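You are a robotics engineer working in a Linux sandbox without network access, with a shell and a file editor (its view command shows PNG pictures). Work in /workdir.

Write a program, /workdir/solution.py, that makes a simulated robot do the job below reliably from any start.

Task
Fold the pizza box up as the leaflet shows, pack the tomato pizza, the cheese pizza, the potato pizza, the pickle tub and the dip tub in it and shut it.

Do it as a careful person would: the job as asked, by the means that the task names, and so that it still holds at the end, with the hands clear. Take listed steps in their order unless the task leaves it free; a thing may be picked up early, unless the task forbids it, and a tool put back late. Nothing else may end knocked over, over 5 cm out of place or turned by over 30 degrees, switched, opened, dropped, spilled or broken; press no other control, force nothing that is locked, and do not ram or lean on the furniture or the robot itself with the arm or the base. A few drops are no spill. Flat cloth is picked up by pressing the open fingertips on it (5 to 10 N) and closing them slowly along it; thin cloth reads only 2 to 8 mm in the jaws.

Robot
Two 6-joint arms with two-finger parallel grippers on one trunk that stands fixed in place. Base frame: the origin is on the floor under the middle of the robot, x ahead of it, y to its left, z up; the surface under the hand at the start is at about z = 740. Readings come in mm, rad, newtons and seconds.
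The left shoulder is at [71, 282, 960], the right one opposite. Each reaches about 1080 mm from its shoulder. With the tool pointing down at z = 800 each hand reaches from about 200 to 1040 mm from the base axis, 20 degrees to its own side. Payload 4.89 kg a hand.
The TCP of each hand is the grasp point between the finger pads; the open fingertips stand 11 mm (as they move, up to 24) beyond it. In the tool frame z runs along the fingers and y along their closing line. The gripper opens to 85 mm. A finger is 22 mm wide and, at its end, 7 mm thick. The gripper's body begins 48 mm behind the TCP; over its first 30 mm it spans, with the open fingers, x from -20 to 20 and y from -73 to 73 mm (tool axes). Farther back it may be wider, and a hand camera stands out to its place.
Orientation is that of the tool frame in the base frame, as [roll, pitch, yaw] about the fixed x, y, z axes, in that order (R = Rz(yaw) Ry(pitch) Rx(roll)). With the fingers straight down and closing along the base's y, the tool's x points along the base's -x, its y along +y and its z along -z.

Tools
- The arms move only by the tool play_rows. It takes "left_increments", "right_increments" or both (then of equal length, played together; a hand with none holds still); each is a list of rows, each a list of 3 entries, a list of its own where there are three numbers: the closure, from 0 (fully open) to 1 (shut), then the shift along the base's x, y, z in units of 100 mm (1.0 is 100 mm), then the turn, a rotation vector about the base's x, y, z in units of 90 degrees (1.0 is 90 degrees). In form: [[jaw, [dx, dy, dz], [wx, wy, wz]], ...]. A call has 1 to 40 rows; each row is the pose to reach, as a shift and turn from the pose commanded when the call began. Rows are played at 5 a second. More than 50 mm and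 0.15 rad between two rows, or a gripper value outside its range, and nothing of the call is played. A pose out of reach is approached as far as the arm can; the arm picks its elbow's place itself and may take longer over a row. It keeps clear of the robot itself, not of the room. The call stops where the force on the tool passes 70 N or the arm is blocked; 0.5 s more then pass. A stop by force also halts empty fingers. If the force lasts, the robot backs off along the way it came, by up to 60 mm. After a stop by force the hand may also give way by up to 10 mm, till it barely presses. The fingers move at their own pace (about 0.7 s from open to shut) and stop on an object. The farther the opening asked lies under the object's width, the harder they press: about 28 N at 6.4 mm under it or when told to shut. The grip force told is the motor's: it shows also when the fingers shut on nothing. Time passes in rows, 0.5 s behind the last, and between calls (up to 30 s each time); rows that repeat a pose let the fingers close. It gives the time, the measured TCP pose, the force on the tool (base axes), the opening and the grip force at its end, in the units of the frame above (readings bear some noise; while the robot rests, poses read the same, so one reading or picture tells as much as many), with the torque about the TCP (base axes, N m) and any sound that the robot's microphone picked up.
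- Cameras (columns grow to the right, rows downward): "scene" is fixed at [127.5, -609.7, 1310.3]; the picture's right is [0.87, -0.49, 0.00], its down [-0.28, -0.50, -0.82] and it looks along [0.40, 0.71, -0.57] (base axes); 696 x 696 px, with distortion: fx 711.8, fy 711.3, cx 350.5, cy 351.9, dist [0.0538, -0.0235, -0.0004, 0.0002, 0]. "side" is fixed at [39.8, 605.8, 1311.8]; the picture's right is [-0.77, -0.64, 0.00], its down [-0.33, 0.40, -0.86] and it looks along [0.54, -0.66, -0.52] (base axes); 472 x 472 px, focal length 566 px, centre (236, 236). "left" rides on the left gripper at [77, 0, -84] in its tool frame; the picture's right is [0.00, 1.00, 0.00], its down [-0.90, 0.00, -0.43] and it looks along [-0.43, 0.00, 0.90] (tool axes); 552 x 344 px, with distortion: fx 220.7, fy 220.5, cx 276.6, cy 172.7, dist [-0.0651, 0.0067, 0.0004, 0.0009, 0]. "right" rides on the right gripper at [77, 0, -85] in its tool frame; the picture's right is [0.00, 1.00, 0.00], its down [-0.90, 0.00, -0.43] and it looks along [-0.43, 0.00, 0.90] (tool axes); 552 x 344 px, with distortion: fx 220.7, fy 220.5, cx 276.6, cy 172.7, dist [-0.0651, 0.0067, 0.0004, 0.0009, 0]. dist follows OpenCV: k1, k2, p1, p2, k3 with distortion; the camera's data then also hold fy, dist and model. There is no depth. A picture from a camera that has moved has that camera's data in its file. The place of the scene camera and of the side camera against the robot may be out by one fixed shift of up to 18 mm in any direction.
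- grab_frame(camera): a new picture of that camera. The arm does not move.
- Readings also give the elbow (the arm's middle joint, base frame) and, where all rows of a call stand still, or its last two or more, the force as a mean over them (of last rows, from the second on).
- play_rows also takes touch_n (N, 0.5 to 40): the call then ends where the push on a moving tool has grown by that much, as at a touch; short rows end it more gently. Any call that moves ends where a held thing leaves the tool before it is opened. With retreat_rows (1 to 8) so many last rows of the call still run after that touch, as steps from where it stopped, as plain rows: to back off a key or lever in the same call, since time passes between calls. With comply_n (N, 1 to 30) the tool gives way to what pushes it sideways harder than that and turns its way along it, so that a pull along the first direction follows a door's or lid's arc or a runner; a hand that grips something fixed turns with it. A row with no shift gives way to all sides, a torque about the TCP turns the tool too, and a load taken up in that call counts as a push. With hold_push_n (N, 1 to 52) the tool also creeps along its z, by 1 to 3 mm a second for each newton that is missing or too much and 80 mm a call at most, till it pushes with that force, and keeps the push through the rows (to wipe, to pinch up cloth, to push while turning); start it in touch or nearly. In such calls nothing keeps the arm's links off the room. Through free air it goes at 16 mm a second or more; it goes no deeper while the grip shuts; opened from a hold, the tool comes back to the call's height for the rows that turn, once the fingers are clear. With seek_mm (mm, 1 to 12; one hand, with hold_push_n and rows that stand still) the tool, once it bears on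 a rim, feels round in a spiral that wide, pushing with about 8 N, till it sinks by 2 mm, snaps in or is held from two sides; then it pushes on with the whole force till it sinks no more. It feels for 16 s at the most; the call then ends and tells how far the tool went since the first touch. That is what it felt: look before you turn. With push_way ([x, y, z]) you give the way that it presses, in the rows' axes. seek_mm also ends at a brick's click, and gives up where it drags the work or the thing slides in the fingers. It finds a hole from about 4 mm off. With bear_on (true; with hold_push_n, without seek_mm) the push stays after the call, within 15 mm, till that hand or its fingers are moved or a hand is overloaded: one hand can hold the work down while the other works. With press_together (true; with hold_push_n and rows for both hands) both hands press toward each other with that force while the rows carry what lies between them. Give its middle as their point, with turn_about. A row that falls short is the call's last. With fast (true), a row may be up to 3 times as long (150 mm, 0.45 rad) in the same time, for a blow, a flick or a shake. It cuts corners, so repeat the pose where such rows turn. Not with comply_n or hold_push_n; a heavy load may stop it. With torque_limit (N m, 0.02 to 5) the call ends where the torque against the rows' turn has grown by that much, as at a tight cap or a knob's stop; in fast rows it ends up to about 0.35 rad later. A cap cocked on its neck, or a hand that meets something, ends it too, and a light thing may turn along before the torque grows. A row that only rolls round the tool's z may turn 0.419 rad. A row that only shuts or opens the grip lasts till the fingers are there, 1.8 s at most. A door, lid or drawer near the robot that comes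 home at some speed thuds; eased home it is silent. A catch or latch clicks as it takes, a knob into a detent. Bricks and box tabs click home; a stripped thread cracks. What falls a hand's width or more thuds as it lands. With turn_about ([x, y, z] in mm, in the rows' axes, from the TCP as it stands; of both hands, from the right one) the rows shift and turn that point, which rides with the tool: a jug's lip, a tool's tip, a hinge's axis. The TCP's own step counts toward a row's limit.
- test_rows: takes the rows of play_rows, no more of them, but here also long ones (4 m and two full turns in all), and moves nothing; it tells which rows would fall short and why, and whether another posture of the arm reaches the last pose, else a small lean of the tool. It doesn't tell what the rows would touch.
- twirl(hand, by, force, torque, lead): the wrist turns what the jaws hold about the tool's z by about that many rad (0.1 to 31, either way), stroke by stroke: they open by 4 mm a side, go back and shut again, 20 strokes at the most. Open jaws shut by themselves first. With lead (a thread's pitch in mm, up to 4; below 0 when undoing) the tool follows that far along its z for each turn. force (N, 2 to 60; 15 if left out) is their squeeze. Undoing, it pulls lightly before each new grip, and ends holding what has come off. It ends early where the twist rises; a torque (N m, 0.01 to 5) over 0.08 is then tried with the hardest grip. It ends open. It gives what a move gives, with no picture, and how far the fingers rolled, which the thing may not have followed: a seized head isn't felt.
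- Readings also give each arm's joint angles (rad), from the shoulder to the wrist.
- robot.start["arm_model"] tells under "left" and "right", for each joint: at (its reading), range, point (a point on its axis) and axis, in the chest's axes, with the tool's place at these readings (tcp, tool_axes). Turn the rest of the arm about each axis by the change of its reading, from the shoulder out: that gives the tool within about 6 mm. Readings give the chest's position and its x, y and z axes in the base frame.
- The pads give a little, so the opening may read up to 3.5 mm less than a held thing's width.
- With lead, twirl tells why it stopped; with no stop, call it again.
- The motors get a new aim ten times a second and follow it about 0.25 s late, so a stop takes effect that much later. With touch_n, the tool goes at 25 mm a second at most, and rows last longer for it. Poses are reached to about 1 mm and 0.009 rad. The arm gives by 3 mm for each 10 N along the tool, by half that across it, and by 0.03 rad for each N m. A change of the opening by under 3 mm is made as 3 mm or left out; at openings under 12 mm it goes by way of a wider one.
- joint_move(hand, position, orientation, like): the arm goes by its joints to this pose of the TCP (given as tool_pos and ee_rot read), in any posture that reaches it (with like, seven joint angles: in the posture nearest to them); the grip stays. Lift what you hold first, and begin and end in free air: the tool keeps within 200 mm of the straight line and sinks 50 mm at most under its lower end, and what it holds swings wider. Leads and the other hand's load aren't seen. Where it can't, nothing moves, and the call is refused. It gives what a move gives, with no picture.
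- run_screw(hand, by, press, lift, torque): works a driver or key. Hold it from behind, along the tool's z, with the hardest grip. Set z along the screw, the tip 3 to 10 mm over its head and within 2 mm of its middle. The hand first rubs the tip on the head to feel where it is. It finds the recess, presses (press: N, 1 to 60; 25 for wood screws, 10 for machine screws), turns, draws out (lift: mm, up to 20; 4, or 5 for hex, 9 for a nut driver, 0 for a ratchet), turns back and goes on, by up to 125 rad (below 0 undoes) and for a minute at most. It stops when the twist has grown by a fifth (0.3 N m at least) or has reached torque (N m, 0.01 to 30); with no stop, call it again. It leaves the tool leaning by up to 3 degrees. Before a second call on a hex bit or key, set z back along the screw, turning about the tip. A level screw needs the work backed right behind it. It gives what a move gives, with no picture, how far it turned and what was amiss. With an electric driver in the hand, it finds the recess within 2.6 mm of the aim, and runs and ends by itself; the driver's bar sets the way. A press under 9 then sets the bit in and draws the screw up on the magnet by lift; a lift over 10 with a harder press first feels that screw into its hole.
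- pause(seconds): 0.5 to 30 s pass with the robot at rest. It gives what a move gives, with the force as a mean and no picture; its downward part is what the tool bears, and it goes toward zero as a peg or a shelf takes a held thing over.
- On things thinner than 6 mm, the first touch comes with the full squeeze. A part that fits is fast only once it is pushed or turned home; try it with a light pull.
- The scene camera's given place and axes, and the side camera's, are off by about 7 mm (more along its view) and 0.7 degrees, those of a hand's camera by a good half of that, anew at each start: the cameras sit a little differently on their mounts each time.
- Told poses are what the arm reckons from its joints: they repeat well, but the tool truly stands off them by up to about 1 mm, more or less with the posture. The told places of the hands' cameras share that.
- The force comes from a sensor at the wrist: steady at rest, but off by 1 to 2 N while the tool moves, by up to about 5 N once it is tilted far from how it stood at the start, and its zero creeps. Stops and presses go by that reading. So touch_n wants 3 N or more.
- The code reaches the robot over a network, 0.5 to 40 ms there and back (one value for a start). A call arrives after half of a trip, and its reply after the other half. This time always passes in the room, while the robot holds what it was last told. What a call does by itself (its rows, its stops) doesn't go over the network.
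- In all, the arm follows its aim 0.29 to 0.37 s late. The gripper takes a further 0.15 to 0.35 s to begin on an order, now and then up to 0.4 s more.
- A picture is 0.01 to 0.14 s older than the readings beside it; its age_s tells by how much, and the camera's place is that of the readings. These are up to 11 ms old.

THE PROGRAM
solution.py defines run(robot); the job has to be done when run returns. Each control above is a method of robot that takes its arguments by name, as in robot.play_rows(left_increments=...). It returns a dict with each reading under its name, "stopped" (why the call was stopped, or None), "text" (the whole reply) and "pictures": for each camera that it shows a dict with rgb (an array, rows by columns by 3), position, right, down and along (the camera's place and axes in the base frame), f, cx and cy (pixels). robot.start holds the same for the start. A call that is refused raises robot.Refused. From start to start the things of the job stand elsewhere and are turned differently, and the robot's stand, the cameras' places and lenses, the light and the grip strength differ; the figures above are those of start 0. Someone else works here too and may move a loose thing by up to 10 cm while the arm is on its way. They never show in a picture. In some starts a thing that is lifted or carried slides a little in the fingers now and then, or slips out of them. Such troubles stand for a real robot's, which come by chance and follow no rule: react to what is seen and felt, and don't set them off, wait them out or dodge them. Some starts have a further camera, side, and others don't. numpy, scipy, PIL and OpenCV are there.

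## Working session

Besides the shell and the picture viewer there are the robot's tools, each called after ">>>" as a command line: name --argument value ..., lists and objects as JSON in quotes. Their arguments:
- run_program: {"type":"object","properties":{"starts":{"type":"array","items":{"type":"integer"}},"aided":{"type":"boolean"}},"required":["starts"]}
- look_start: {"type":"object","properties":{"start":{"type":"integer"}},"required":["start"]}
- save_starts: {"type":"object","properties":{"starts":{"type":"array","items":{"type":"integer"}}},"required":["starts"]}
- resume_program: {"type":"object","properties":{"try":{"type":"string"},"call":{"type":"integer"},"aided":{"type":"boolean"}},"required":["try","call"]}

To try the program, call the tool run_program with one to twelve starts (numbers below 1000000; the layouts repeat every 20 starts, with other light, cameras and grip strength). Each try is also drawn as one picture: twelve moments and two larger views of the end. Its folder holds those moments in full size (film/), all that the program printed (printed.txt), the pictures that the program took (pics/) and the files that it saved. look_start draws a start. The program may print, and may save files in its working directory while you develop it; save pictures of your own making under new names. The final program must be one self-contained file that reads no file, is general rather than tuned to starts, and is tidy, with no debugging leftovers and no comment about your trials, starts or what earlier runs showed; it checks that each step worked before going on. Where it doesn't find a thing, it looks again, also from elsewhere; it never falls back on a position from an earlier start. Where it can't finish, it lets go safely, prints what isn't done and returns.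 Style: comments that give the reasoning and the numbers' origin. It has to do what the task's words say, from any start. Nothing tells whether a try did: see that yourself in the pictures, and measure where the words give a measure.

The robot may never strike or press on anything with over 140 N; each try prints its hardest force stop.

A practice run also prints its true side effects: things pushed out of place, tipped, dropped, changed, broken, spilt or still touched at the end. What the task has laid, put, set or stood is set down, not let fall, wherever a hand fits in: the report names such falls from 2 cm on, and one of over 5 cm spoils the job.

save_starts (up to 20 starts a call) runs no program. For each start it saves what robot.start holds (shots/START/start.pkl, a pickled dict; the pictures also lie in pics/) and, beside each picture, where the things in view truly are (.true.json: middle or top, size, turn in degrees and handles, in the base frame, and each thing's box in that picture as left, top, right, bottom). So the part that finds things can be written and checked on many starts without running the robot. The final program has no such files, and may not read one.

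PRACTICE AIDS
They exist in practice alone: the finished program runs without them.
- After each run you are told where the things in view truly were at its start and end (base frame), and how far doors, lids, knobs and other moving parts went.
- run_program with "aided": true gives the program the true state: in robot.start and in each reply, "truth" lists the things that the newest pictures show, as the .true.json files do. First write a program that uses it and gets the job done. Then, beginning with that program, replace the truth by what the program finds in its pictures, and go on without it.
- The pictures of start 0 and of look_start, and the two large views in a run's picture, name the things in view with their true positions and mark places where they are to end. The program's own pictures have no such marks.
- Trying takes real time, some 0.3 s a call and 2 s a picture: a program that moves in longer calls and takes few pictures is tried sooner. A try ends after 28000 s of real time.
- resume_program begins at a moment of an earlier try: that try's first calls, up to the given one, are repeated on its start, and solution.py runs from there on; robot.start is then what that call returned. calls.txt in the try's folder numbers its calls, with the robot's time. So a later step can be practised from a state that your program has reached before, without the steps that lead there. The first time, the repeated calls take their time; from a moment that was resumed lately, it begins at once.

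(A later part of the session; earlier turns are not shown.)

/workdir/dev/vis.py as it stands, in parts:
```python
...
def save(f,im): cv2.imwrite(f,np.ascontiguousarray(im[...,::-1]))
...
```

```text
truly, at the start (base frame, mm): pizza box middle [550.0, -67.0, 741.0], turned 174.0 degrees; tomato pizza middle [810.0, 115.0, 750.0], turned 43.0 degrees; pizza box inside top [550.0, -69.0, 743.0], turned 174.0 degrees; cheese pizza middle [818.0, -146.0, 750.0], turned 156.0 degrees; potato pizza middle [691.0, -403.0, 750.0], turned -111.0 degrees; pickle tub middle [789.0, -29.0, 750.0], turned -7.0 degrees; dip tub middle [799.0, -315.0, 750.0], turned 50.0 degrees; pizza box left front ear middle [673.0, 38.0, 741.0], turned to -0.0 degrees (shut 90.0, open 0.0); pizza box left lid wing middle [627.0, -307.0, 741.0], turned to 0.0 degrees (shut 90.0, open 0.0); pizza box wall top middle [565.0, 76.0, 741.0], turned to -0.0 degrees (shut 90.0, open 0.0); pizza box inner wall middle [568.0, 104.0, 741.0], turned to 0.0 degrees (shut 90.0, open 0.0); pizza box front wall middle [562.0, 49.0, 741.0], turned to -0.0 degrees (shut 90.0, open 0.0); small croquette middle [570.0, -515.0, 759.0], turned -90.0 degrees; pizza box left side middle [661.0, -78.0, 741.0], turned to 0.0 degrees (shut 90.0, open 0.0); pizza box lid flap middle [516.0, -399.0, 741.0], turned to 0.0 degrees (shut 90.0, open 0.0); pizza box lid middle [527.0, -293.0, 741.0], turned to 0.0 degrees (shut 90.0, open 0.0)
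truly, at the end (base frame, mm): pizza box middle [552.0, -64.0, 741.0], turned 175.0 degrees; tomato pizza middle [508.0, -61.0, 753.0], turned 38.0 degrees; pizza box inside top [551.0, -65.0, 743.0], turned 175.0 degrees; cheese pizza middle [547.0, -111.0, 753.0], turned 61.0 degrees; potato pizza middle [593.0, -69.0, 753.0], turned -116.0 degrees; pickle tub middle [522.0, -9.0, 753.0], turned -101.0 degrees; dip tub middle [590.0, -14.0, 753.0], turned -45.0 degrees; pizza box wall top middle [560.0, 24.0, 791.0], turned to 88.2 degrees (shut 90.0, open 0.0); pizza box back wall middle [543.0, -156.0, 766.0], turned to 87.4 degrees (shut 90.0, open 0.0); pizza box front wall middle [560.0, 28.0, 766.0], turned to 89.4 degrees (shut 90.0, open 0.0); pizza box lid flap middle [559.0, 16.0, 770.0], turned to 86.8 degrees (shut 90.0, open 0.0); pizza box inner wall middle [559.0, 21.0, 767.0], turned to 91.0 degrees (shut 90.0, open 0.0); pizza box right back ear middle [485.0, -147.0, 766.0], turned to 89.4 degrees (shut 90.0, open 0.0); pizza box right front ear middle [502.0, 29.0, 766.0], turned to 89.6 degrees (shut 90.0, open 0.0); pizza box left front ear middle [617.0, 19.0, 766.0], turned to 89.6 degrees (shut 90.0, open 0.0); pizza box left back ear middle [603.0, -157.0, 766.0], turned to 89.4 degrees (shut 90.0, open 0.0)
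truly, parts that move: pizza box left front ear turns from 90 (shut) to 0 (open) degrees: -0 at the start, -68.3 to 90.6 on the way, 89.6 at the end; pizza box left lid wing turns from 90 (shut) to 0 (open) degrees: 0 at the start, 0 to 172 on the way, 93.3 at the end; pizza box wall top turns from 90 (shut) to 0 (open) degrees: -0 at the start, -0 to 97.4 on the way, 88.2 at the end; pizza box inner wall turns from 90 (shut) to 0 (open) degrees: 0 at the start, 0 to 105.9 on the way, 91 at the end; pizza box front wall turns from 90 (shut) to 0 (open) degrees: -0 at the start, -0.1 to 90.5 on the way, 89.4 at the end; pizza box left side turns from 90 (shut) to 0 (open) degrees: 0 at the start, 0 to 157.7 on the way, 89.8 at the end; pizza box lid flap turns from 90 (shut) to 0 (open) degrees: 0 at the start, -1.3 to 101.4 on the way, 86.8 at the end; pizza box lid turns from 90 (shut) to 0 (open) degrees: 0 at the start, -0.3 to 92.8 on the way, 92.8 at the end
The box is folded, packed and shut.

start 144: the program ran to its end; ended at 683 s after 363 calls; force stops 0; side effects: none; picture: runs/097_start144/film.png
truly, at the start (base frame, mm): pizza box middle [573.0, 74.0, 741.0], turned -179.0 degrees; tomato pizza middle [774.0, 33.0, 750.0], turned 125.0 degrees; pizza box inside top [573.0, 72.0, 743.0], turned -179.0 degrees; cheese pizza middle [790.0, -258.0, 750.0], turned 56.0 degrees; potato pizza middle [772.0, 156.0, 750.0], turned 110.0 degrees; pickle tub middle [729.0, 255.0, 750.0], turned -178.0 degrees; dip tub middle [765.0, -143.0, 750.0], turned 103.0 degrees; pizza box inner wall middle [569.0, 245.0, 741.0], turned to 0.0 degrees (shut 90.0, open 0.0); pizza box wall top middle [569.0, 218.0, 741.0], turned to -0.0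 degrees (shut 90.0, open 0.0); pizza box lid flap middle [581.0, -260.0, 741.0], turned to 0.0 degrees (shut 90.0, open 0.0); pizza box left front ear middle [681.0, 194.0, 741.0], turned to -0.0 degrees (shut 90.0, open 0.0); pizza box lid middle [578.0, -154.0, 741.0], turned to 0.0 degrees (shut 90.0, open 0.0); cheese potato price card middle [832.0, 518.0, 781.0], turned -90.0 degrees; potato rack middle [652.0, 575.0, 765.0], turned -90.0 degrees; pizza box front wall middle [570.0, 190.0, 741.0], turned to -0.0 degrees (shut 90.0, open 0.0); pizza box left lid wing middle [679.0, -154.0, 741.0], turned to 0.0 degrees (shut 90.0, open 0.0)
truly, at the end (base frame, mm): pizza box middle [572.0, 75.0, 741.0], turned -179.0 degrees; tomato pizza middle [529.0, 72.0, 753.0], turned 125.0 degrees; pizza box inside top [573.0, 73.0, 743.0], turned -179.0 degrees; cheese pizza middle [574.0, 28.0, 753.0], turned -32.0 degrees; potato pizza middle [615.0, 75.0, 753.0], turned 111.0 degrees; pickle tub middle [538.0, 126.0, 753.0], turned 93.0 degrees; dip tub middle [605.0, 128.0, 753.0], turned -31.0 degrees; pizza box wall top middle [571.0, 163.0, 791.0], turned to 88.3 degrees (shut 90.0, open 0.0); pizza box back wall middle [574.0, -18.0, 766.0], turned to 87.5 degrees (shut 90.0, open 0.0); pizza box front wall middle [571.0, 167.0, 766.0], turned to 89.4 degrees (shut 90.0, open 0.0); pizza box lid flap middle [571.0, 155.0, 769.0], turned to 86.7 degrees (shut 90.0, open 0.0); pizza box inner wall middle [571.0, 160.0, 767.0], turned to 90.8 degrees (shut 90.0, open 0.0); pizza box right front ear middle [513.0, 162.0, 766.0], turned to 89.6 degrees (shut 90.0, open 0.0); pizza box right back ear middle [515.0, -15.0, 766.0], turned to 89.4 degrees (shut 90.0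, open 0.0); pizza box left back ear middle [633.0, -12.0, 766.0], turned to 89.4 degrees (shut 90.0, open 0.0); pizza box left front ear middle [628.0, 165.0, 766.0], turned to 89.6 degrees (shut 90.0, open 0.0)
truly, parts that move: pizza box inner wall turns from 90 (shut) to 0 (open) degrees: 0 at the start, 0 to 108.3 on the way, 90.8 at the end; pizza box wall top turns from 90 (shut) to 0 (open) degrees: -0 at the start, -0 to 97.6 on the way, 88.3 at the end; pizza box lid flap turns from 90 (shut) to 0 (open) degrees: 0 at the start, -1.8 to 99.2 on the way, 86.7 at the end; pizza box left front ear turns from 90 (shut) to 0 (open) degrees: -0 at the start, -69 to 90.5 on the way, 89.6 at the end; pizza box lid turns from 90 (shut) to 0 (open) degrees: 0 at the start, -0.2 to 93 on the way, 93 at the end; pizza box front wall turns from 90 (shut) to 0 (open) degrees: -0 at the start, -0 to 90.5 on the way, 89.4 at the end; pizza box left lid wing turns from 90 (shut) to 0 (open) degrees: 0 at the start, 0 to 172 on the way, 93.2 at the end; pizza box right front ear turns from 90 (shut) to 0 (open) degrees: -0 at the start, -70.5 to 90.6 on the way, 89.6 at the end
The box is folded, packed and shut.

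start 145: the program ran to its end; ended at 651 s after 339 calls; force stops 0; side effects: none; picture: runs/097_start145/film.png
truly, at the start (base frame, mm): pizza box middle [507.0, 94.0, 741.0], turned -165.0 degrees; tomato pizza middle [696.0, 180.0, 750.0], turned 115.0 degrees; pizza box inside top [507.0, 92.0, 743.0], turned -165.0 degrees; cheese pizza middle [676.0, 277.0, 750.0], turned -91.0 degrees; potato pizza middle [772.0, -50.0, 750.0], turned -148.0 degrees; pickle tub middle [744.0, 32.0, 750.0], turned -11.0 degrees; dip tub middle [745.0, -145.0, 750.0], turned -101.0 degrees; pizza box inner wall middle [462.0, 259.0, 741.0], turned to 0.0 degrees (shut 90.0, open 0.0); pizza box left front ear middle [583.0, 236.0, 741.0], turned to -0.0 degrees (shut 90.0, open 0.0); pizza box wall top middle [469.0, 233.0, 741.0], turned to -0.0 degrees (shut 90.0, open 0.0); pizza box front wall middle [476.0, 206.0, 741.0], turned to -0.0 degrees (shut 90.0, open 0.0); pizza box lid flap middle [595.0, -228.0, 741.0], turned to 0.0 degrees (shut 90.0, open 0.0); pizza box lid middle [567.0, -126.0, 741.0], turned to 0.0 degrees (shut 90.0, open 0.0); potato rack middle [652.0, 575.0, 765.0], turned -90.0 degrees; pizza box left lid wing middle [665.0, -102.0, 741.0], turned to 0.0 degrees (shut 90.0, open 0.0); pizza box right lid wing middle [470.0, -155.0, 741.0], turned to 0.0 degrees (shut 90.0, open 0.0)
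truly, at the end (base frame, mm): pizza box middle [506.0, 90.0, 741.0], turned -166.0 degrees; pizza box inside top [507.0, 88.0, 743.0], turned -166.0 degrees; potato pizza middle [549.0, 97.0, 753.0], turned -132.0 degrees; pickle tub middle [463.0, 132.0, 753.0], turned -87.0 degrees; dip tub middle [527.0, 146.0, 753.0], turned 150.0 degrees; pizza box wall top middle [485.0, 175.0, 791.0], turned to 87.4 degrees (shut 90.0, open 0.0); pizza box back wall middle [529.0, 0.0, 766.0], turned to 87.5 degrees (shut 90.0, open 0.0); pizza box front wall middle [484.0, 179.0, 766.0], turned to 89.4 degrees (shut 90.0, open 0.0); pizza box inner wall middle [486.0, 172.0, 767.0], turned to 91.8 degrees (shut 90.0, open 0.0); pizza box lid flap middle [487.0, 167.0, 769.0], turned to 86.6 degrees (shut 90.0, open 0.0); pizza box right front ear middle [430.0, 162.0, 766.0], turned to 89.6 degrees (shut 90.0, open 0.0); pizza box right back ear middle [470.0, -11.0, 766.0], turned to 89.4 degrees (shut 90.0, open 0.0); pizza box left back ear middle [585.0, 18.0, 766.0], turned to 89.4 degrees (shut 90.0, open 0.0); pizza box lid middle [508.0, 83.0, 790.0], turned to 93.1 degrees (shut 90.0, open 0.0); pizza box right lid wing middle [429.0, 66.0, 770.0], turned to 93.8 degrees (shut 90.0, open 0.0); pizza box left lid wing middle [586.0, 105.0, 770.0], turned to 94.0 degrees (shut 90.0, open 0.0)
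truly, parts that move: pizza box inner wall turns from 90 (shut) to 0 (open) degrees: 0 at the start, 0 to 108 on the way, 91.8 at the end; pizza box left front ear turns from 90 (shut) to 0 (open) degrees: -0 at the start, -68.4 to 90.8 on the way, 89.6 at the end; pizza box wall top turns from 90 (shut) to 0 (open) degrees: -0 at the start, -0 to 97.9 on the way, 87.4 at the end; pizza box front wall turns from 90 (shut) to 0 (open) degrees: -0 at the start, -0.1 to 90.5 on the way, 89.4 at the end; pizza box lid flap turns from 90 (shut) to 0 (open) degrees: 0 at the start, -1.5 to 100.6 on the way, 86.6 at the end; pizza box lid turns from 90 (shut) to 0 (open) degrees: 0 at the start, -1.5 to 93.1 on the way, 93.1 at the end; pizza box left lid wing turns from 90 (shut) to 0 (open) degrees: 0 at the start, 0 to 172 on the way, 94 at the end; pizza box right lid wing turns from 90 (shut) to 0 (open) degrees: 0 at the start, 0 to 172 on the way, 93.8 at the end
The box is folded, packed and shut.

start 146: the program ran to its end; ended at 649 s after 338 calls; force stops 0; side effects: none; picture: runs/097_start146/film.png
truly, at the start (base frame, mm): pizza box middle [509.0, 21.0, 741.0], turned -170.0 degrees; tomato pizza middle [765.0, 108.0, 750.0], turned 124.0 degrees; pizza box inside top [510.0, 20.0, 743.0], turned -170.0 degrees; cheese pizza middle [728.0, -128.0, 750.0], turned 83.0 degrees; potato pizza middle [749.0, -264.0, 750.0], turned 123.0 degrees; pickle tub middle [718.0, -27.0, 750.0], turned 129.0 degrees; dip tub middle [611.0, -398.0, 750.0], turned 17.0 degrees; pizza box front wall middle [490.0, 136.0, 741.0], turned to -0.0 degrees (shut 90.0, open 0.0); pizza box left front ear middle [599.0, 156.0, 741.0], turned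 to -0.0 degrees (shut 90.0, open 0.0); pizza box wall top middle [485.0, 163.0, 741.0], turned to -0.0 degrees (shut 90.0, open 0.0); pizza box left side middle [619.0, 40.0, 741.0], turned to 0.0 degrees (shut 90.0, open 0.0); pizza box inner wall middle [480.0, 190.0, 741.0], turned to 0.0 degrees (shut 90.0, open 0.0); pizza box lid flap middle [565.0, -308.0, 741.0], turned to 0.0 degrees (shut 90.0, open 0.0); pizza box lid middle [548.0, -203.0, 741.0], turned to 0.0 degrees (shut 90.0, open 0.0); pizza box right front ear middle [380.0, 118.0, 741.0], turned to -0.0 degrees (shut 90.0, open 0.0); pizza box right side middle [400.0, 2.0, 741.0], turned to 0.0 degrees (shut 90.0, open 0.0)
truly, at the end (base frame, mm): pizza box middle [508.0, 19.0, 741.0], turned -172.0 degrees; tomato pizza middle [465.0, 9.0, 753.0], turned 132.0 degrees; pizza box inside top [508.0, 17.0, 743.0], turned -172.0 degrees; cheese pizza middle [514.0, -31.0, 753.0], turned 17.0 degrees; potato pizza middle [551.0, 22.0, 753.0], turned 131.0 degrees; pickle tub middle [468.0, 63.0, 753.0], turned 48.0 degrees; dip tub middle [534.0, 73.0, 753.0], turned -64.0 degrees; pizza box wall top middle [495.0, 106.0, 791.0], turned to 88.2 degrees (shut 90.0, open 0.0); pizza box back wall middle [521.0, -73.0, 766.0], turned to 87.5 degrees (shut 90.0, open 0.0); pizza box front wall middle [494.0, 110.0, 766.0], turned to 89.4 degrees (shut 90.0, open 0.0); pizza box lid flap middle [496.0, 98.0, 769.0], turned to 86.7 degrees (shut 90.0, open 0.0); pizza box inner wall middle [495.0, 103.0, 767.0], turned to 91.0 degrees (shut 90.0, open 0.0); pizza box left front ear middle [552.0, 115.0, 766.0], turned to 89.6 degrees (shut 90.0, open 0.0); pizza box left back ear middle [579.0, -60.0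, 766.0], turned to 89.4 degrees (shut 90.0, open 0.0); pizza box right back ear middle [462.0, -77.0, 766.0], turned to 89.4 degrees (shut 90.0, open 0.0); pizza box right front ear middle [438.0, 98.0, 766.0], turned to 89.6 degrees (shut 90.0, open 0.0)
truly, parts that move: pizza box front wall turns from 90 (shut) to 0 (open) degrees: -0 at the start, -0 to 90.6 on the way, 89.4 at the end; pizza box left front ear turns from 90 (shut) to 0 (open) degrees: -0 at the start, -69.9 to 91.7 on the way, 89.6 at the end; pizza box wall top turns from 90 (shut) to 0 (open) degrees: -0 at the start, -0 to 97.9 on the way, 88.2 at the end; pizza box left side turns from 90 (shut) to 0 (open) degrees: 0 at the start, 0 to 158.2 on the way, 90 at the end; pizza box inner wall turns from 90 (shut) to 0 (open) degrees: 0 at the start, 0 to 105 on the way, 91 at the end; pizza box lid flap turns from 90 (shut) to 0 (open) degrees: 0 at the start, -1.3 to 101.4 on the way, 86.7 at the end; pizza box lid turns from 90 (shut) to 0 (open) degrees: 0 at the start, -1.5 to 93 on the way, 93 at the end; pizza box right front ear turns from 90 (shut) to 0 (open) degrees: -0 at the start, -73 to 90.2 on the way, 89.6 at the end
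The box is folded, packed and shut.

start 147: the program ran to its end; ended at 728 s after 387 calls; force stops 0; side effects: none; picture: runs/097_start147/film.png
truly, at the start (base frame, mm): pizza box middle [486.0, 135.0, 741.0], turned -156.0 degrees; tomato pizza middle [719.0, 156.0, 750.0], turned 158.0 degrees; pizza box inside top [487.0, 133.0, 743.0], turned -156.0 degrees; cheese pizza middle [759.0, 45.0, 750.0], turned 160.0 degrees; potato pizza middle [760.0, -153.0, 750.0], turned 118.0 degrees; pickle tub middle [747.0, 258.0, 750.0], turned -144.0 degrees; dip tub middle [684.0, -278.0, 750.0], turned 135.0 degrees; pizza box left front ear middle [540.0, 287.0, 741.0], turned to -0.0 degrees (shut 90.0, open 0.0); pizza box inner wall middle [417.0, 292.0, 741.0], turned to 0.0 degrees (shut 90.0, open 0.0); pizza box wall top middle [428.0, 267.0, 741.0], turned to -0.0 degrees (shut 90.0, open 0.0); pizza box front wall middle [439.0, 241.0, 741.0], turned to -0.0 degrees (shut 90.0, open 0.0); pizza box lid flap middle [620.0, -171.0, 741.0], turned to 0.0 degrees (shut 90.0, open 0.0); pizza box left side middle [588.0, 180.0, 741.0], turned to 0.0 degrees (shut 90.0, open 0.0); small croquette middle [520.0, -365.0, 759.0], turned -90.0 degrees; sauce tub middle [632.0, -470.0, 755.0], turned -90.0 degrees; round tub lid middle [719.0, -470.0, 745.0], turned -90.0 degrees
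truly, at the end (base frame, mm): pizza box middle [484.0, 134.0, 741.0], turned -156.0 degrees; tomato pizza middle [445.0, 113.0, 753.0], turned 147.0 degrees; pizza box inside top [485.0, 132.0, 743.0], turned -156.0 degrees; cheese pizza middle [504.0, 91.0, 753.0], turned 94.0 degrees; potato pizza middle [525.0, 148.0, 753.0], turned 145.0 degrees; pickle tub middle [433.0, 168.0, 753.0], turned 150.0 degrees; dip tub middle [494.0, 194.0, 753.0], turned 69.0 degrees; pizza box wall top middle [448.0, 215.0, 791.0], turned to 86.9 degrees (shut 90.0, open 0.0); pizza box back wall middle [521.0, 49.0, 766.0], turned to 87.5 degrees (shut 90.0, open 0.0); pizza box front wall middle [447.0, 218.0, 766.0], turned to 89.4 degrees (shut 90.0, open 0.0); pizza box lid flap middle [452.0, 207.0, 769.0], turned to 86.7 degrees (shut 90.0, open 0.0); pizza box inner wall middle [450.0, 211.0, 767.0], turned to 92.2 degrees (shut 90.0, open 0.0); pizza box right front ear middle [396.0, 192.0, 766.0], turned to 89.6 degrees (shut 90.0, open 0.0); pizza box left back ear middle [574.0, 77.0, 766.0], turned to 89.4 degrees (shut 90.0, open 0.0); pizza box left front ear middle [501.0, 238.0, 766.0], turned to 89.6 degrees (shut 90.0, open 0.0); pizza box right back ear middle [466.0, 29.0, 766.0], turned to 89.4 degrees (shut 90.0, open 0.0)
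truly, parts that move: pizza box left front ear turns from 90 (shut) to 0 (open) degrees: -0 at the start, -69.4 to 90.2 on the way, 89.6 at the end; pizza box inner wall turns from 90 (shut) to 0 (open) degrees: 0 at the start, 0 to 108.7 on the way, 92.2 at the end; pizza box wall top turns from 90 (shut) to 0 (open) degrees: -0 at the start, -0 to 97.5 on the way, 86.9 at the end; pizza box front wall turns from 90 (shut) to 0 (open) degrees: -0 at the start, -0.1 to 90.5 on the way, 89.4 at the end; pizza box lid flap turns from 90 (shut) to 0 (open) degrees: 0 at the start, -1.4 to 99.2 on the way, 86.7 at the end; pizza box left side turns from 90 (shut) to 0 (open) degrees: 0 at the start, 0 to 158 on the way, 89.9 at the end; pizza box right lid wing turns from 90 (shut) to 0 (open) degrees: 0 at the start, 0 to 172 on the way, 93.8 at the end; pizza box right front ear turns from 90 (shut) to 0 (open) degrees: -0 at the start, -71.9 to 90.1 on the way, 89.6 at the end
While trying to pack the tomato pizza: the tomato pizza slipped out.
The box is folded, packed and shut.

start 148: the program ran to its end; ended at 643 s after 333 calls; force stops 0; side effects: none; picture: runs/097_start148/film.png
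truly, at the start (base frame, mm): pizza box middle [503.0, 153.0, 741.0], turned 175.0 degrees; tomato pizza middle [727.0, 132.0, 750.0], turned -112.0 degrees; pizza box inside top [503.0, 151.0, 743.0], turned 175.0 degrees; cheese pizza middle [672.0, 30.0, 750.0], turned 130.0 degrees; potato pizza middle [696.0, -85.0, 750.0], turned 173.0 degrees; pickle tub middle [732.0, 279.0, 750.0], turned 56.0 degrees; dip tub middle [702.0, -190.0, 750.0], turned 122.0 degrees; cheese potato price card middle [782.0, 518.0, 781.0], turned -90.0 degrees; card holder middle [781.0, 633.0, 811.0], turned -90.0 degrees; potato rack middle [602.0, 575.0, 765.0], turned -90.0 degrees; slotted block middle [782.0, 575.0, 754.0], turned -90.0 degrees; pizza box inner wall middle [518.0, 324.0, 741.0], turned to 0.0 degrees (shut 90.0, open 0.0); pizza box left front ear middle [624.0, 260.0, 741.0], turned to -0.0 degrees (shut 90.0, open 0.0); pizza box wall top middle [516.0, 297.0, 741.0], turned to -0.0 degrees (shut 90.0, open 0.0); pizza box front wall middle [513.0, 269.0, 741.0], turned to -0.0 degrees (shut 90.0, open 0.0); pizza box left lid wing middle [584.0, -85.0, 741.0], turned to 0.0 degrees (shut 90.0, open 0.0)
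truly, at the end (base frame, mm): pizza box middle [503.0, 154.0, 741.0], turned 175.0 degrees; tomato pizza middle [460.0, 155.0, 753.0], turned -116.0 degrees; cheese pizza middle [499.0, 106.0, 753.0], turned 36.0 degrees; potato pizza middle [544.0, 149.0, 753.0], turned 169.0 degrees; pickle tub middle [474.0, 208.0, 753.0], turned -38.0 degrees; dip tub middle [541.0, 204.0, 753.0], turned 28.0 degrees; pizza box wall top middle [511.0, 243.0, 791.0], turned to 87.6 degrees (shut 90.0, open 0.0); pizza box back wall middle [496.0, 62.0, 766.0], turned to 87.4 degrees (shut 90.0, open 0.0); pizza box front wall middle [511.0, 246.0, 766.0], turned to 89.4 degrees (shut 90.0, open 0.0); pizza box lid flap middle [510.0, 234.0, 770.0], turned to 87.0 degrees (shut 90.0, open 0.0); pizza box inner wall middle [510.0, 239.0, 767.0], turned to 91.5 degrees (shut 90.0, open 0.0); pizza box right front ear middle [454.0, 247.0, 766.0], turned to 89.6 degrees (shut 90.0, open 0.0); pizza box left back ear middle [555.0, 61.0, 766.0], turned to 89.4 degrees (shut 90.0, open 0.0); pizza box left front ear middle [568.0, 238.0, 766.0], turned to 89.6 degrees (shut 90.0, open 0.0); pizza box lid middle [503.0, 147.0, 790.0], turned to 92.6 degrees (shut 90.0, open 0.0); pizza box right lid wing middle [423.0, 157.0, 771.0], turned to 94.5 degrees (shut 90.0, open 0.0)
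truly, parts that move: pizza box inner wall turns from 90 (shut) to 0 (open) degrees: 0 at the start, 0 to 108.7 on the way, 91.5 at the end; pizza box left front ear turns from 90 (shut) to 0 (open) degrees: -0 at the start, -68.6 to 90.5 on the way, 89.6 at the end; pizza box wall top turns from 90 (shut) to 0 (open) degrees: -0 at the start, -0 to 97.6 on the way, 87.6 at the end; pizza box front wall turns from 90 (shut) to 0 (open) degrees: -0 at the start, -0.1 to 90.5 on the way, 89.4 at the end; pizza box left lid wing turns from 90 (shut) to 0 (open) degrees: 0 at the start, 0 to 172 on the way, 95.7 at the end; pizza box lid flap turns from 90 (shut) to 0 (open) degrees: 0 at the start, -1.3 to 100.9 on the way, 87 at the end; pizza box right side turns from 90 (shut) to 0 (open) degrees: 0 at the start, 0 to 158.5 on the way, 89.8 at the end; pizza box right front ear turns from 90 (shut) to 0 (open) degrees: -0 at the start, -70.9 to 90.1 on the way, 89.6 at the end
The box is folded, packed and shut.

start 149: the program ran to its end; ended at 619 s after 336 calls; force stops 0; side effects: none; picture: runs/097_start149/film.png
truly, at the start (base frame, mm): pizza box middle [501.0, 154.0, 741.0], turned 171.0 degrees; tomato pizza middle [749.0, 274.0, 750.0], turned -130.0 degrees; pizza box inside top [501.0, 153.0, 743.0], turned 171.0 degrees; cheese pizza middle [762.0, -55.0, 750.0], turned -179.0 degrees; potato pizza middle [711.0, 175.0, 750.0], turned -134.0 degrees; pickle tub middle [723.0, 94.0, 750.0], turned 0.0 degrees; dip tub middle [668.0, -258.0, 750.0], turned 6.0 degrees; pizza box left lid wing middle [565.0, -89.0, 741.0], turned to 0.0 degrees (shut 90.0, open 0.0); pizza box lid flap middle [448.0, -175.0, 741.0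], turned to 0.0 degrees (shut 90.0, open 0.0); pizza box lid middle [465.0, -70.0, 741.0], turned to 0.0 degrees (shut 90.0, open 0.0); pizza box left front ear middle [630.0, 253.0, 741.0], turned to -0.0 degrees (shut 90.0, open 0.0); pizza box inner wall middle [529.0, 324.0, 741.0], turned to 0.0 degrees (shut 90.0, open 0.0); pizza box wall top middle [524.0, 297.0, 741.0], turned to 0.0 degrees (shut 90.0, open 0.0); pizza box left back ear middle [593.0, 22.0, 741.0], turned to 0.0 degrees (shut 90.0, open 0.0); pizza box front wall middle [520.0, 269.0, 741.0], turned to -0.0 degrees (shut 90.0, open 0.0); small croquette middle [520.0, -365.0, 759.0], turned -90.0 degrees
truly, at the end (base frame, mm): pizza box middle [502.0, 156.0, 741.0], turned 171.0 degrees; tomato pizza middle [458.0, 161.0, 753.0], turned -138.0 degrees; pizza box inside top [501.0, 154.0, 743.0], turned 171.0 degrees; cheese pizza middle [494.0, 109.0, 753.0], turned 83.0 degrees; potato pizza middle [544.0, 148.0, 753.0], turned -142.0 degrees; pickle tub middle [477.0, 213.0, 753.0], turned -99.0 degrees; dip tub middle [543.0, 202.0, 753.0], turned -92.0 degrees; pizza box wall top middle [515.0, 244.0, 791.0], turned to 88.3 degrees (shut 90.0, open 0.0); pizza box back wall middle [487.0, 65.0, 766.0], turned to 87.5 degrees (shut 90.0, open 0.0); pizza box front wall middle [516.0, 247.0, 766.0], turned to 89.4 degrees (shut 90.0, open 0.0); pizza box lid flap middle [514.0, 235.0, 769.0], turned to 86.6 degrees (shut 90.0, open 0.0); pizza box inner wall middle [515.0, 240.0, 767.0], turned to 90.8 degrees (shut 90.0, open 0.0); pizza box left front ear middle [572.0, 235.0, 766.0], turned to 89.6 degrees (shut 90.0, open 0.0); pizza box right back ear middle [430.0, 78.0, 766.0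], turned to 89.4 degrees (shut 90.0, open 0.0); pizza box right front ear middle [458.0, 252.0, 766.0], turned to 89.6 degrees (shut 90.0, open 0.0); pizza box left back ear middle [546.0, 60.0, 766.0], turned to 89.4 degrees (shut 90.0, open 0.0)
truly, parts that move: pizza box left lid wing turns from 90 (shut) to 0 (open) degrees: 0 at the start, 0 to 172 on the way, 93.4 at the end; pizza box lid flap turns from 90 (shut) to 0 (open) degrees: 0 at the start, -1.3 to 100.8 on the way, 86.6 at the end; pizza box lid turns from 90 (shut) to 0 (open) degrees: 0 at the start, -1.5 to 93.1 on the way, 93.1 at the end; pizza box left front ear turns from 90 (shut) to 0 (open) degrees: -0 at the start, -69.7 to 90.4 on the way, 89.6 at the end; pizza box inner wall turns from 90 (shut) to 0 (open) degrees: 0 at the start, 0 to 104.5 on the way, 90.8 at the end; pizza box wall top turns from 90 (shut) to 0 (open) degrees: 0 at the start, 0 to 97.7 on the way, 88.3 at the end; pizza box left back ear turns from 90 (shut) to 0 (open) degrees: 0 at the start, -69.7 to 90 on the way, 89.4 at the end; pizza box front wall turns from 90 (shut) to 0 (open) degrees: -0 at the start, -0 to 90.5 on the way, 89.4 at the end
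The box is folded, packed and shut.

start 150: the program ran to its end; ended at 722 s after 391 calls; force stops 0; side effects: none; picture: runs/097_start150/film.png
truly, at the start (base frame, mm): pizza box middle [441.0, 62.0, 741.0], turned 163.0 degrees; tomato pizza middle [674.0, 168.0, 750.0], turned 161.0 degrees; pizza box inside top [441.0, 60.0, 743.0], turned 163.0 degrees; cheese pizza middle [676.0, 74.0, 750.0], turned -86.0 degrees; potato pizza middle [710.0, -73.0, 750.0], turned 166.0 degrees; pickle tub middle [763.0, 280.0, 750.0], turned -35.0 degrees; dip tub middle [590.0, -176.0, 750.0], turned -28.0 degrees; cheese potato price card middle [782.0, 518.0, 781.0], turned -90.0 degrees; card holder middle [781.0, 633.0, 811.0], turned -90.0 degrees; potato rack middle [602.0, 575.0, 765.0], turned -90.0 degrees; slotted block middle [782.0, 575.0, 754.0], turned -90.0 degrees; pizza box left lid wing middle [470.0, -188.0, 741.0], turned to 0.0 degrees (shut 90.0, open 0.0); pizza box left back ear middle [513.0, -81.0, 741.0], turned to 0.0 degrees (shut 90.0, open 0.0); pizza box lid middle [375.0, -155.0, 741.0], turned to 0.0 degrees (shut 90.0, open 0.0); pizza box back wall middle [407.0, -49.0, 741.0], turned to -0.0 degrees (shut 90.0, open 0.0); small croquette middle [470.0, -365.0, 759.0], turned -90.0 degrees
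truly, at the end (base frame, mm): pizza box middle [443.0, 62.0, 741.0], turned 175.0 degrees; tomato pizza middle [399.0, 64.0, 753.0], turned 157.0 degrees; pizza box inside top [443.0, 60.0, 743.0], turned 175.0 degrees; cheese pizza middle [439.0, 16.0, 753.0], turned 180.0 degrees; potato pizza middle [486.0, 56.0, 753.0], turned 143.0 degrees; pickle tub middle [414.0, 118.0, 753.0], turned -129.0 degrees; dip tub middle [481.0, 111.0, 753.0], turned -122.0 degrees; pizza box wall top middle [451.0, 150.0, 791.0], turned to 87.4 degrees (shut 90.0, open 0.0); pizza box back wall middle [435.0, -31.0, 766.0], turned to 87.5 degrees (shut 90.0, open 0.0); pizza box front wall middle [451.0, 153.0, 766.0], turned to 89.4 degrees (shut 90.0, open 0.0); pizza box lid flap middle [450.0, 142.0, 769.0], turned to 86.7 degrees (shut 90.0, open 0.0); pizza box inner wall middle [450.0, 146.0, 767.0], turned to 91.8 degrees (shut 90.0, open 0.0); pizza box right back ear middle [376.0, -21.0, 766.0], turned to 89.4 degrees (shut 90.0, open 0.0); pizza box left back ear middle [494.0, -32.0, 766.0], turned to 89.4 degrees (shut 90.0, open 0.0); pizza box right front ear middle [393.0, 155.0, 766.0], turned to 89.6 degrees (shut 90.0, open 0.0); pizza box left front ear middle [508.0, 145.0, 766.0], turned to 89.6 degrees (shut 90.0, open 0.0)
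truly, parts that move: pizza box left lid wing turns from 90 (shut) to 0 (open) degrees: 0 at the start, 0 to 172 on the way, 94.1 at the end; pizza box left back ear turns from 90 (shut) to 0 (open) degrees: 0 at the start, -69.5 to 90 on the way, 89.4 at the end; pizza box lid turns from 90 (shut) to 0 (open) degrees: 0 at the start, -0.2 to 92.9 on the way, 92.9 at the end; pizza box back wall turns from 90 (shut) to 0 (open) degrees: -0 at the start, -0 to 90.5 on the way, 87.5 at the end; pizza box front wall turns from 90 (shut) to 0 (open) degrees: -0 at the start, -0.1 to 90.6 on the way, 89.4 at the end; pizza box wall top turns from 90 (shut) to 0 (open) degrees: -0 at the start, -0 to 97.7 on the way, 87.4 at the end; pizza box right front ear turns from 90 (shut) to 0 (open) degrees: -0 at the start, -71.7 to 90.2 on the way, 89.6 at the end; pizza box inner wall turns from 90 (shut) to 0 (open) degrees: 0 at the start, 0 to 108.9 on the way, 91.8 at the end
While trying to pack the potato pizza: the potato pizza slipped out.
The box is folded, packed and shut.

start 151: the program ran to its end; ended at 621 s after 341 calls; force stops 0; side effects: none; picture: runs/097_start151/film.png
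truly, at the start (base frame, mm): pizza box middle [424.0, 160.0, 741.0], turned 7.0 degrees; tomato pizza middle [699.0, 132.0, 750.0], turned 115.0 degrees; pizza box inside top [423.0, 161.0, 743.0], turned 7.0 degrees; cheese pizza middle [646.0, 26.0, 750.0], turned -10.0 degrees; potato pizza middle [597.0, -68.0, 750.0], turned -82.0 degrees; pickle tub middle [720.0, 227.0, 750.0], turned 50.0 degrees; dip tub middle [650.0, -208.0, 750.0], turned -101.0 degrees; cheese potato price card middle [782.0, 518.0, 781.0], turned -90.0 degrees; pizza box right back ear middle [520.0, 288.0, 741.0], turned to 0.0 degrees (shut 90.0, open 0.0); pizza box right lid wing middle [496.0, 401.0, 741.0], turned to 0.0 degrees (shut 90.0, open 0.0); small croquette middle [470.0, -365.0, 759.0], turned -90.0 degrees; leaflet middle [884.0, -21.0, 873.0], turned -90.0 degrees; round tub lid middle [669.0, -470.0, 745.0], turned -90.0 degrees; sauce tub middle [582.0, -470.0, 755.0], turned -90.0 degrees; potato rack middle [602.0, 575.0, 765.0], turned -90.0 degrees; card holder middle [781.0, 633.0, 811.0], turned -90.0 degrees
truly, at the end (base frame, mm): pizza box middle [423.0, 159.0, 741.0], turned 3.0 degrees; tomato pizza middle [379.0, 160.0, 753.0], turned 117.0 degrees; pizza box inside top [423.0, 160.0, 743.0], turned 3.0 degrees; cheese pizza middle [419.0, 207.0, 753.0], turned 82.0 degrees; potato pizza middle [465.0, 163.0, 753.0], turned -77.0 degrees; pickle tub middle [391.0, 106.0, 753.0], turned 142.0 degrees; dip tub middle [459.0, 110.0, 753.0], turned -8.0 degrees; pizza box wall top middle [427.0, 70.0, 791.0], turned to 85.9 degrees (shut 90.0, open 0.0); pizza box back wall middle [418.0, 251.0, 766.0], turned to 87.4 degrees (shut 90.0, open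 0.0); pizza box front wall middle [427.0, 67.0, 766.0], turned to 89.4 degrees (shut 90.0, open 0.0); pizza box lid flap middle [427.0, 78.0, 770.0], turned to 86.9 degrees (shut 90.0, open 0.0); pizza box inner wall middle [427.0, 74.0, 767.0], turned to 93.3 degrees (shut 90.0, open 0.0); pizza box left front ear middle [370.0, 67.0, 766.0], turned to 89.6 degrees (shut 90.0, open 0.0); pizza box right front ear middle [484.0, 73.0, 766.0], turned to 89.6 degrees (shut 90.0, open 0.0); pizza box left back ear middle [360.0, 244.0, 766.0], turned to 89.4 degrees (shut 90.0, open 0.0); pizza box right back ear middle [478.0, 250.0, 766.0], turned to 89.4 degrees (shut 90.0, open 0.0)
truly, parts that move: pizza box right back ear turns from 90 (shut) to 0 (open) degrees: 0 at the start, -70.4 to 90 on the way, 89.4 at the end; pizza box right lid wing turns from 90 (shut) to 0 (open) degrees: 0 at the start, 0 to 172 on the way, 94 at the end; pizza box back wall turns from 90 (shut) to 0 (open) degrees: -0 at the start, -0 to 90.5 on the way, 87.4 at the end; pizza box right side turns from 90 (shut) to 0 (open) degrees: -0 at the start, -0 to 158.3 on the way, 89.9 at the end; pizza box left side turns from 90 (shut) to 0 (open) degrees: -0 at the start, -0 to 158.7 on the way, 89.9 at the end; pizza box front wall turns from 90 (shut) to 0 (open) degrees: -0 at the start, -0.1 to 90.5 on the way, 89.4 at the end; pizza box left back ear turns from 90 (shut) to 0 (open) degrees: 0 at the start, -71.6 to 90 on the way, 89.4 at the end; pizza box wall top turns from 90 (shut) to 0 (open) degrees: 0 at the start, 0 to 97.2 on the way, 85.9 at the end
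The box is folded, packed and shut.
```

```bash
cd /workdir && cmp solution.py dev/keep/solution_097.py && echo same && wc -l solution.py && ls runs | tail -15 && ls runs/097_start145
```

```text
same
1877 solution.py
096_start137
096_start138
096_start139
097_start140
097_start141
097_start142
097_start143
097_start144
097_start145
097_start146
097_start147
097_start148
097_start149
097_start150
097_start151
calls.txt
film
film.png
pics
printed.txt
solution.py
```

View /workdir/runs/097_start145/film.png

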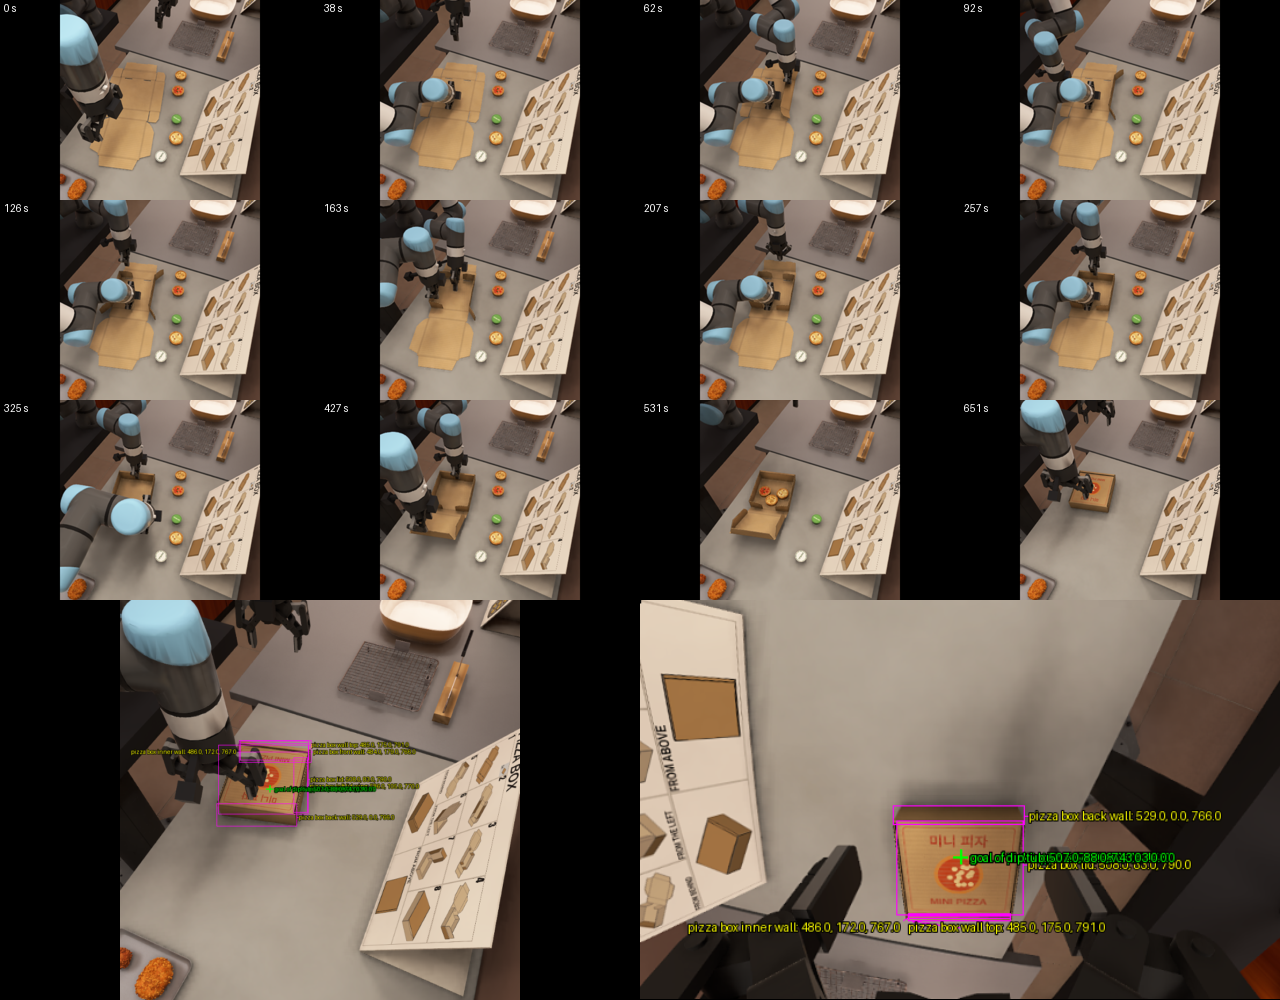

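```bash
cd /workdir && cat runs/097_start145/printed.txt | tail -40; ls runs/097_start145/film; ls runs/097_start145/pics | tail -30
```

```text
The box is folded, packed and shut.
00_0s.png
01_38s.png
02_62s.png
03_92s.png
04_126s.png
05_163s.png
06_207s.png
07_257s.png
08_325s.png
09_427s.png
10_531s.png
11_651s.png
299_right.json
299_right.png
301_right.json
301_right.png
310_right.json
310_right.png
314_right.json
314_right.png
319_left.json
319_left.png
321_left.json
321_left.png
330_left.json
330_left.png
334_left.json
334_left.png
339_right.json
339_right.png
341_right.json
341_right.png
350_right.json
350_right.png
357_right.json
357_right.png
360_left.json
360_left.png
383_left.json
383_left.png
384_right.json
384_right.png
```

```bash
cd /workdir && python3 -m py_compile solution.py && echo compiles; grep -nEi "\b(trial|tries|earlier run|practice|aided|truth|debug|todo|start [0-9]+|run [0-9]+)\b|open\(|pickle\.load|imwrite|imread|np\.load|np\.save" solution.py; echo ---; grep -n "print(" solution.py; echo ---; sed -n 1,60p solution.py
```

```text
compiles
799:    def until(self, what, done, act, tries=4):
801:        for attempt in range(tries + 1):
805:                if attempt < tries:
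953:        self.until("fold a side wall", done, act, tries=5)
981:        self.until("fold an ear", done, act, tries=3)
1098:        self.until("lock the front wall", done, act, tries=6)
1722:        self.until(f"pack the {name}", lambda: name in self.packed, act, tries=6)
---
778:            print(f"While the {hand} hand was getting clear: {trouble}.")
808:                print(f"While trying to {what}: {trouble}.")
1617:                print(f"While putting food back: {trouble}.")
1875:            print(f"Stopped: {trouble}. Not done: {'; '.join(what for what, _ in steps[k:])}.")
1877:    print("The box is folded, packed and shut.")
---
"""Fold a pizza box from its flat blank, pack three pizzas and two tubs, and shut it.

Units are mm, newtons, seconds and degrees.  Most places are given in the box frame: its origin is
on the table under the middle of the base panel, y points to the lid, x to the side wall that is
nearer to the robot, z up.  The hand on the side of the front wall is the "front hand", the other
the "lid hand".  Everything is found with the two hand cameras, which first correct their own
mounting errors on the blank.

The sizes of card and food are measured in pictures, their stiffness and spring-back with the
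wrist's force sensor; the gripper's sizes and the arms' give are the robot's data.  Other lengths in
the paths are clearances round these.  Each step is repeated till a look, a force or a click
confirms it.
"""
import cv2
import numpy as np
from scipy.optimize import least_squares
from scipy.spatial.transform import Rotation

X, Y, Z = np.eye(3)
HANDS = ("left", "right")
TABLE = 740.0  # the work surface's height, as the task gives it


class Trouble(Exception):
    """A step did not work."""


def sind(a):
    return np.sin(np.radians(a))


def cosd(a):
    return np.cos(np.radians(a))


def unit(v):
    v = np.asarray(v, float)
    return v / np.linalg.norm(v, axis=-1, keepdims=True)


def turn(axis, angle):
    return Rotation.from_rotvec(unit(axis) * np.radians(angle)).as_matrix()


# ------------------------------------------------------------------ the blank

CARD = 3.0  # thickness; the creases pivot in its middle
SIDE_HINGE, SIDE_EDGE, EAR_HINGE = 86.4, 136.0, 88.3
FRONT_HINGE, TOP_HINGE, INNER_HINGE, FRONT_EDGE = -91.6, -140.5, -147.4, -194.6
BACK_HINGE, LID_HINGE, FLAP_HINGE, FLAP_EDGE = 91.7, 140.7, 313.5, 354.0
WING_HINGE, WING_EDGE = 82.0, 123.2
NEAR, FAR = 1, -1  # sign of box x


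def panel_table():
    """name: (parent, a point of the crease, way out from the crease, outline), all lying flat.

    The outlines were measured in rectified pictures of the blank.
    """
    def strip(y0, w0, y1, w1):
```

```bash
cd /workdir && for d in runs/097_start*; do echo "== $d: $(cmp -s $d/solution.py solution.py && echo same-file)"; cat $d/printed.txt; done
python3 - <<'E'
from PIL import Image, ImageDraw
import glob
ds=sorted(glob.glob('/workdir/runs/097_start*'))
W=Image.new('RGB',(4*400,3*400))
for i,d in enumerate(ds):
    im=Image.open(d+'/film.png').convert('RGB').crop((120,600,520,1000))
    ImageDraw.Draw(im).text((5,5),d[-3:],fill=(255,255,0))
    W.paste(im,((i%4)*400,(i//4)*400))
W.save('/workdir/dev/ends_097.png')
E
```

```text
== runs/097_start140: same-file
The box is folded, packed and shut.
== runs/097_start141: same-file
While trying to pack the tomato pizza: the tomato pizza slipped out.
While trying to pack the potato pizza: the potato pizza slipped out.
The box is folded, packed and shut.
== runs/097_start142: same-file
The box is folded, packed and shut.
== runs/097_start143: same-file
The box is folded, packed and shut.
== runs/097_start144: same-file
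The box is folded, packed and shut.
== runs/097_start145: same-file
The box is folded, packed and shut.
== runs/097_start146: same-file
The box is folded, packed and shut.
== runs/097_start147: same-file
While trying to pack the tomato pizza: the tomato pizza slipped out.
The box is folded, packed and shut.
== runs/097_start148: same-file
The box is folded, packed and shut.
== runs/097_start149: same-file
The box is folded, packed and shut.
== runs/097_start150: same-file
While trying to pack the potato pizza: the potato pizza slipped out.
The box is folded, packed and shut.
== runs/097_start151: same-file
The box is folded, packed and shut.
```

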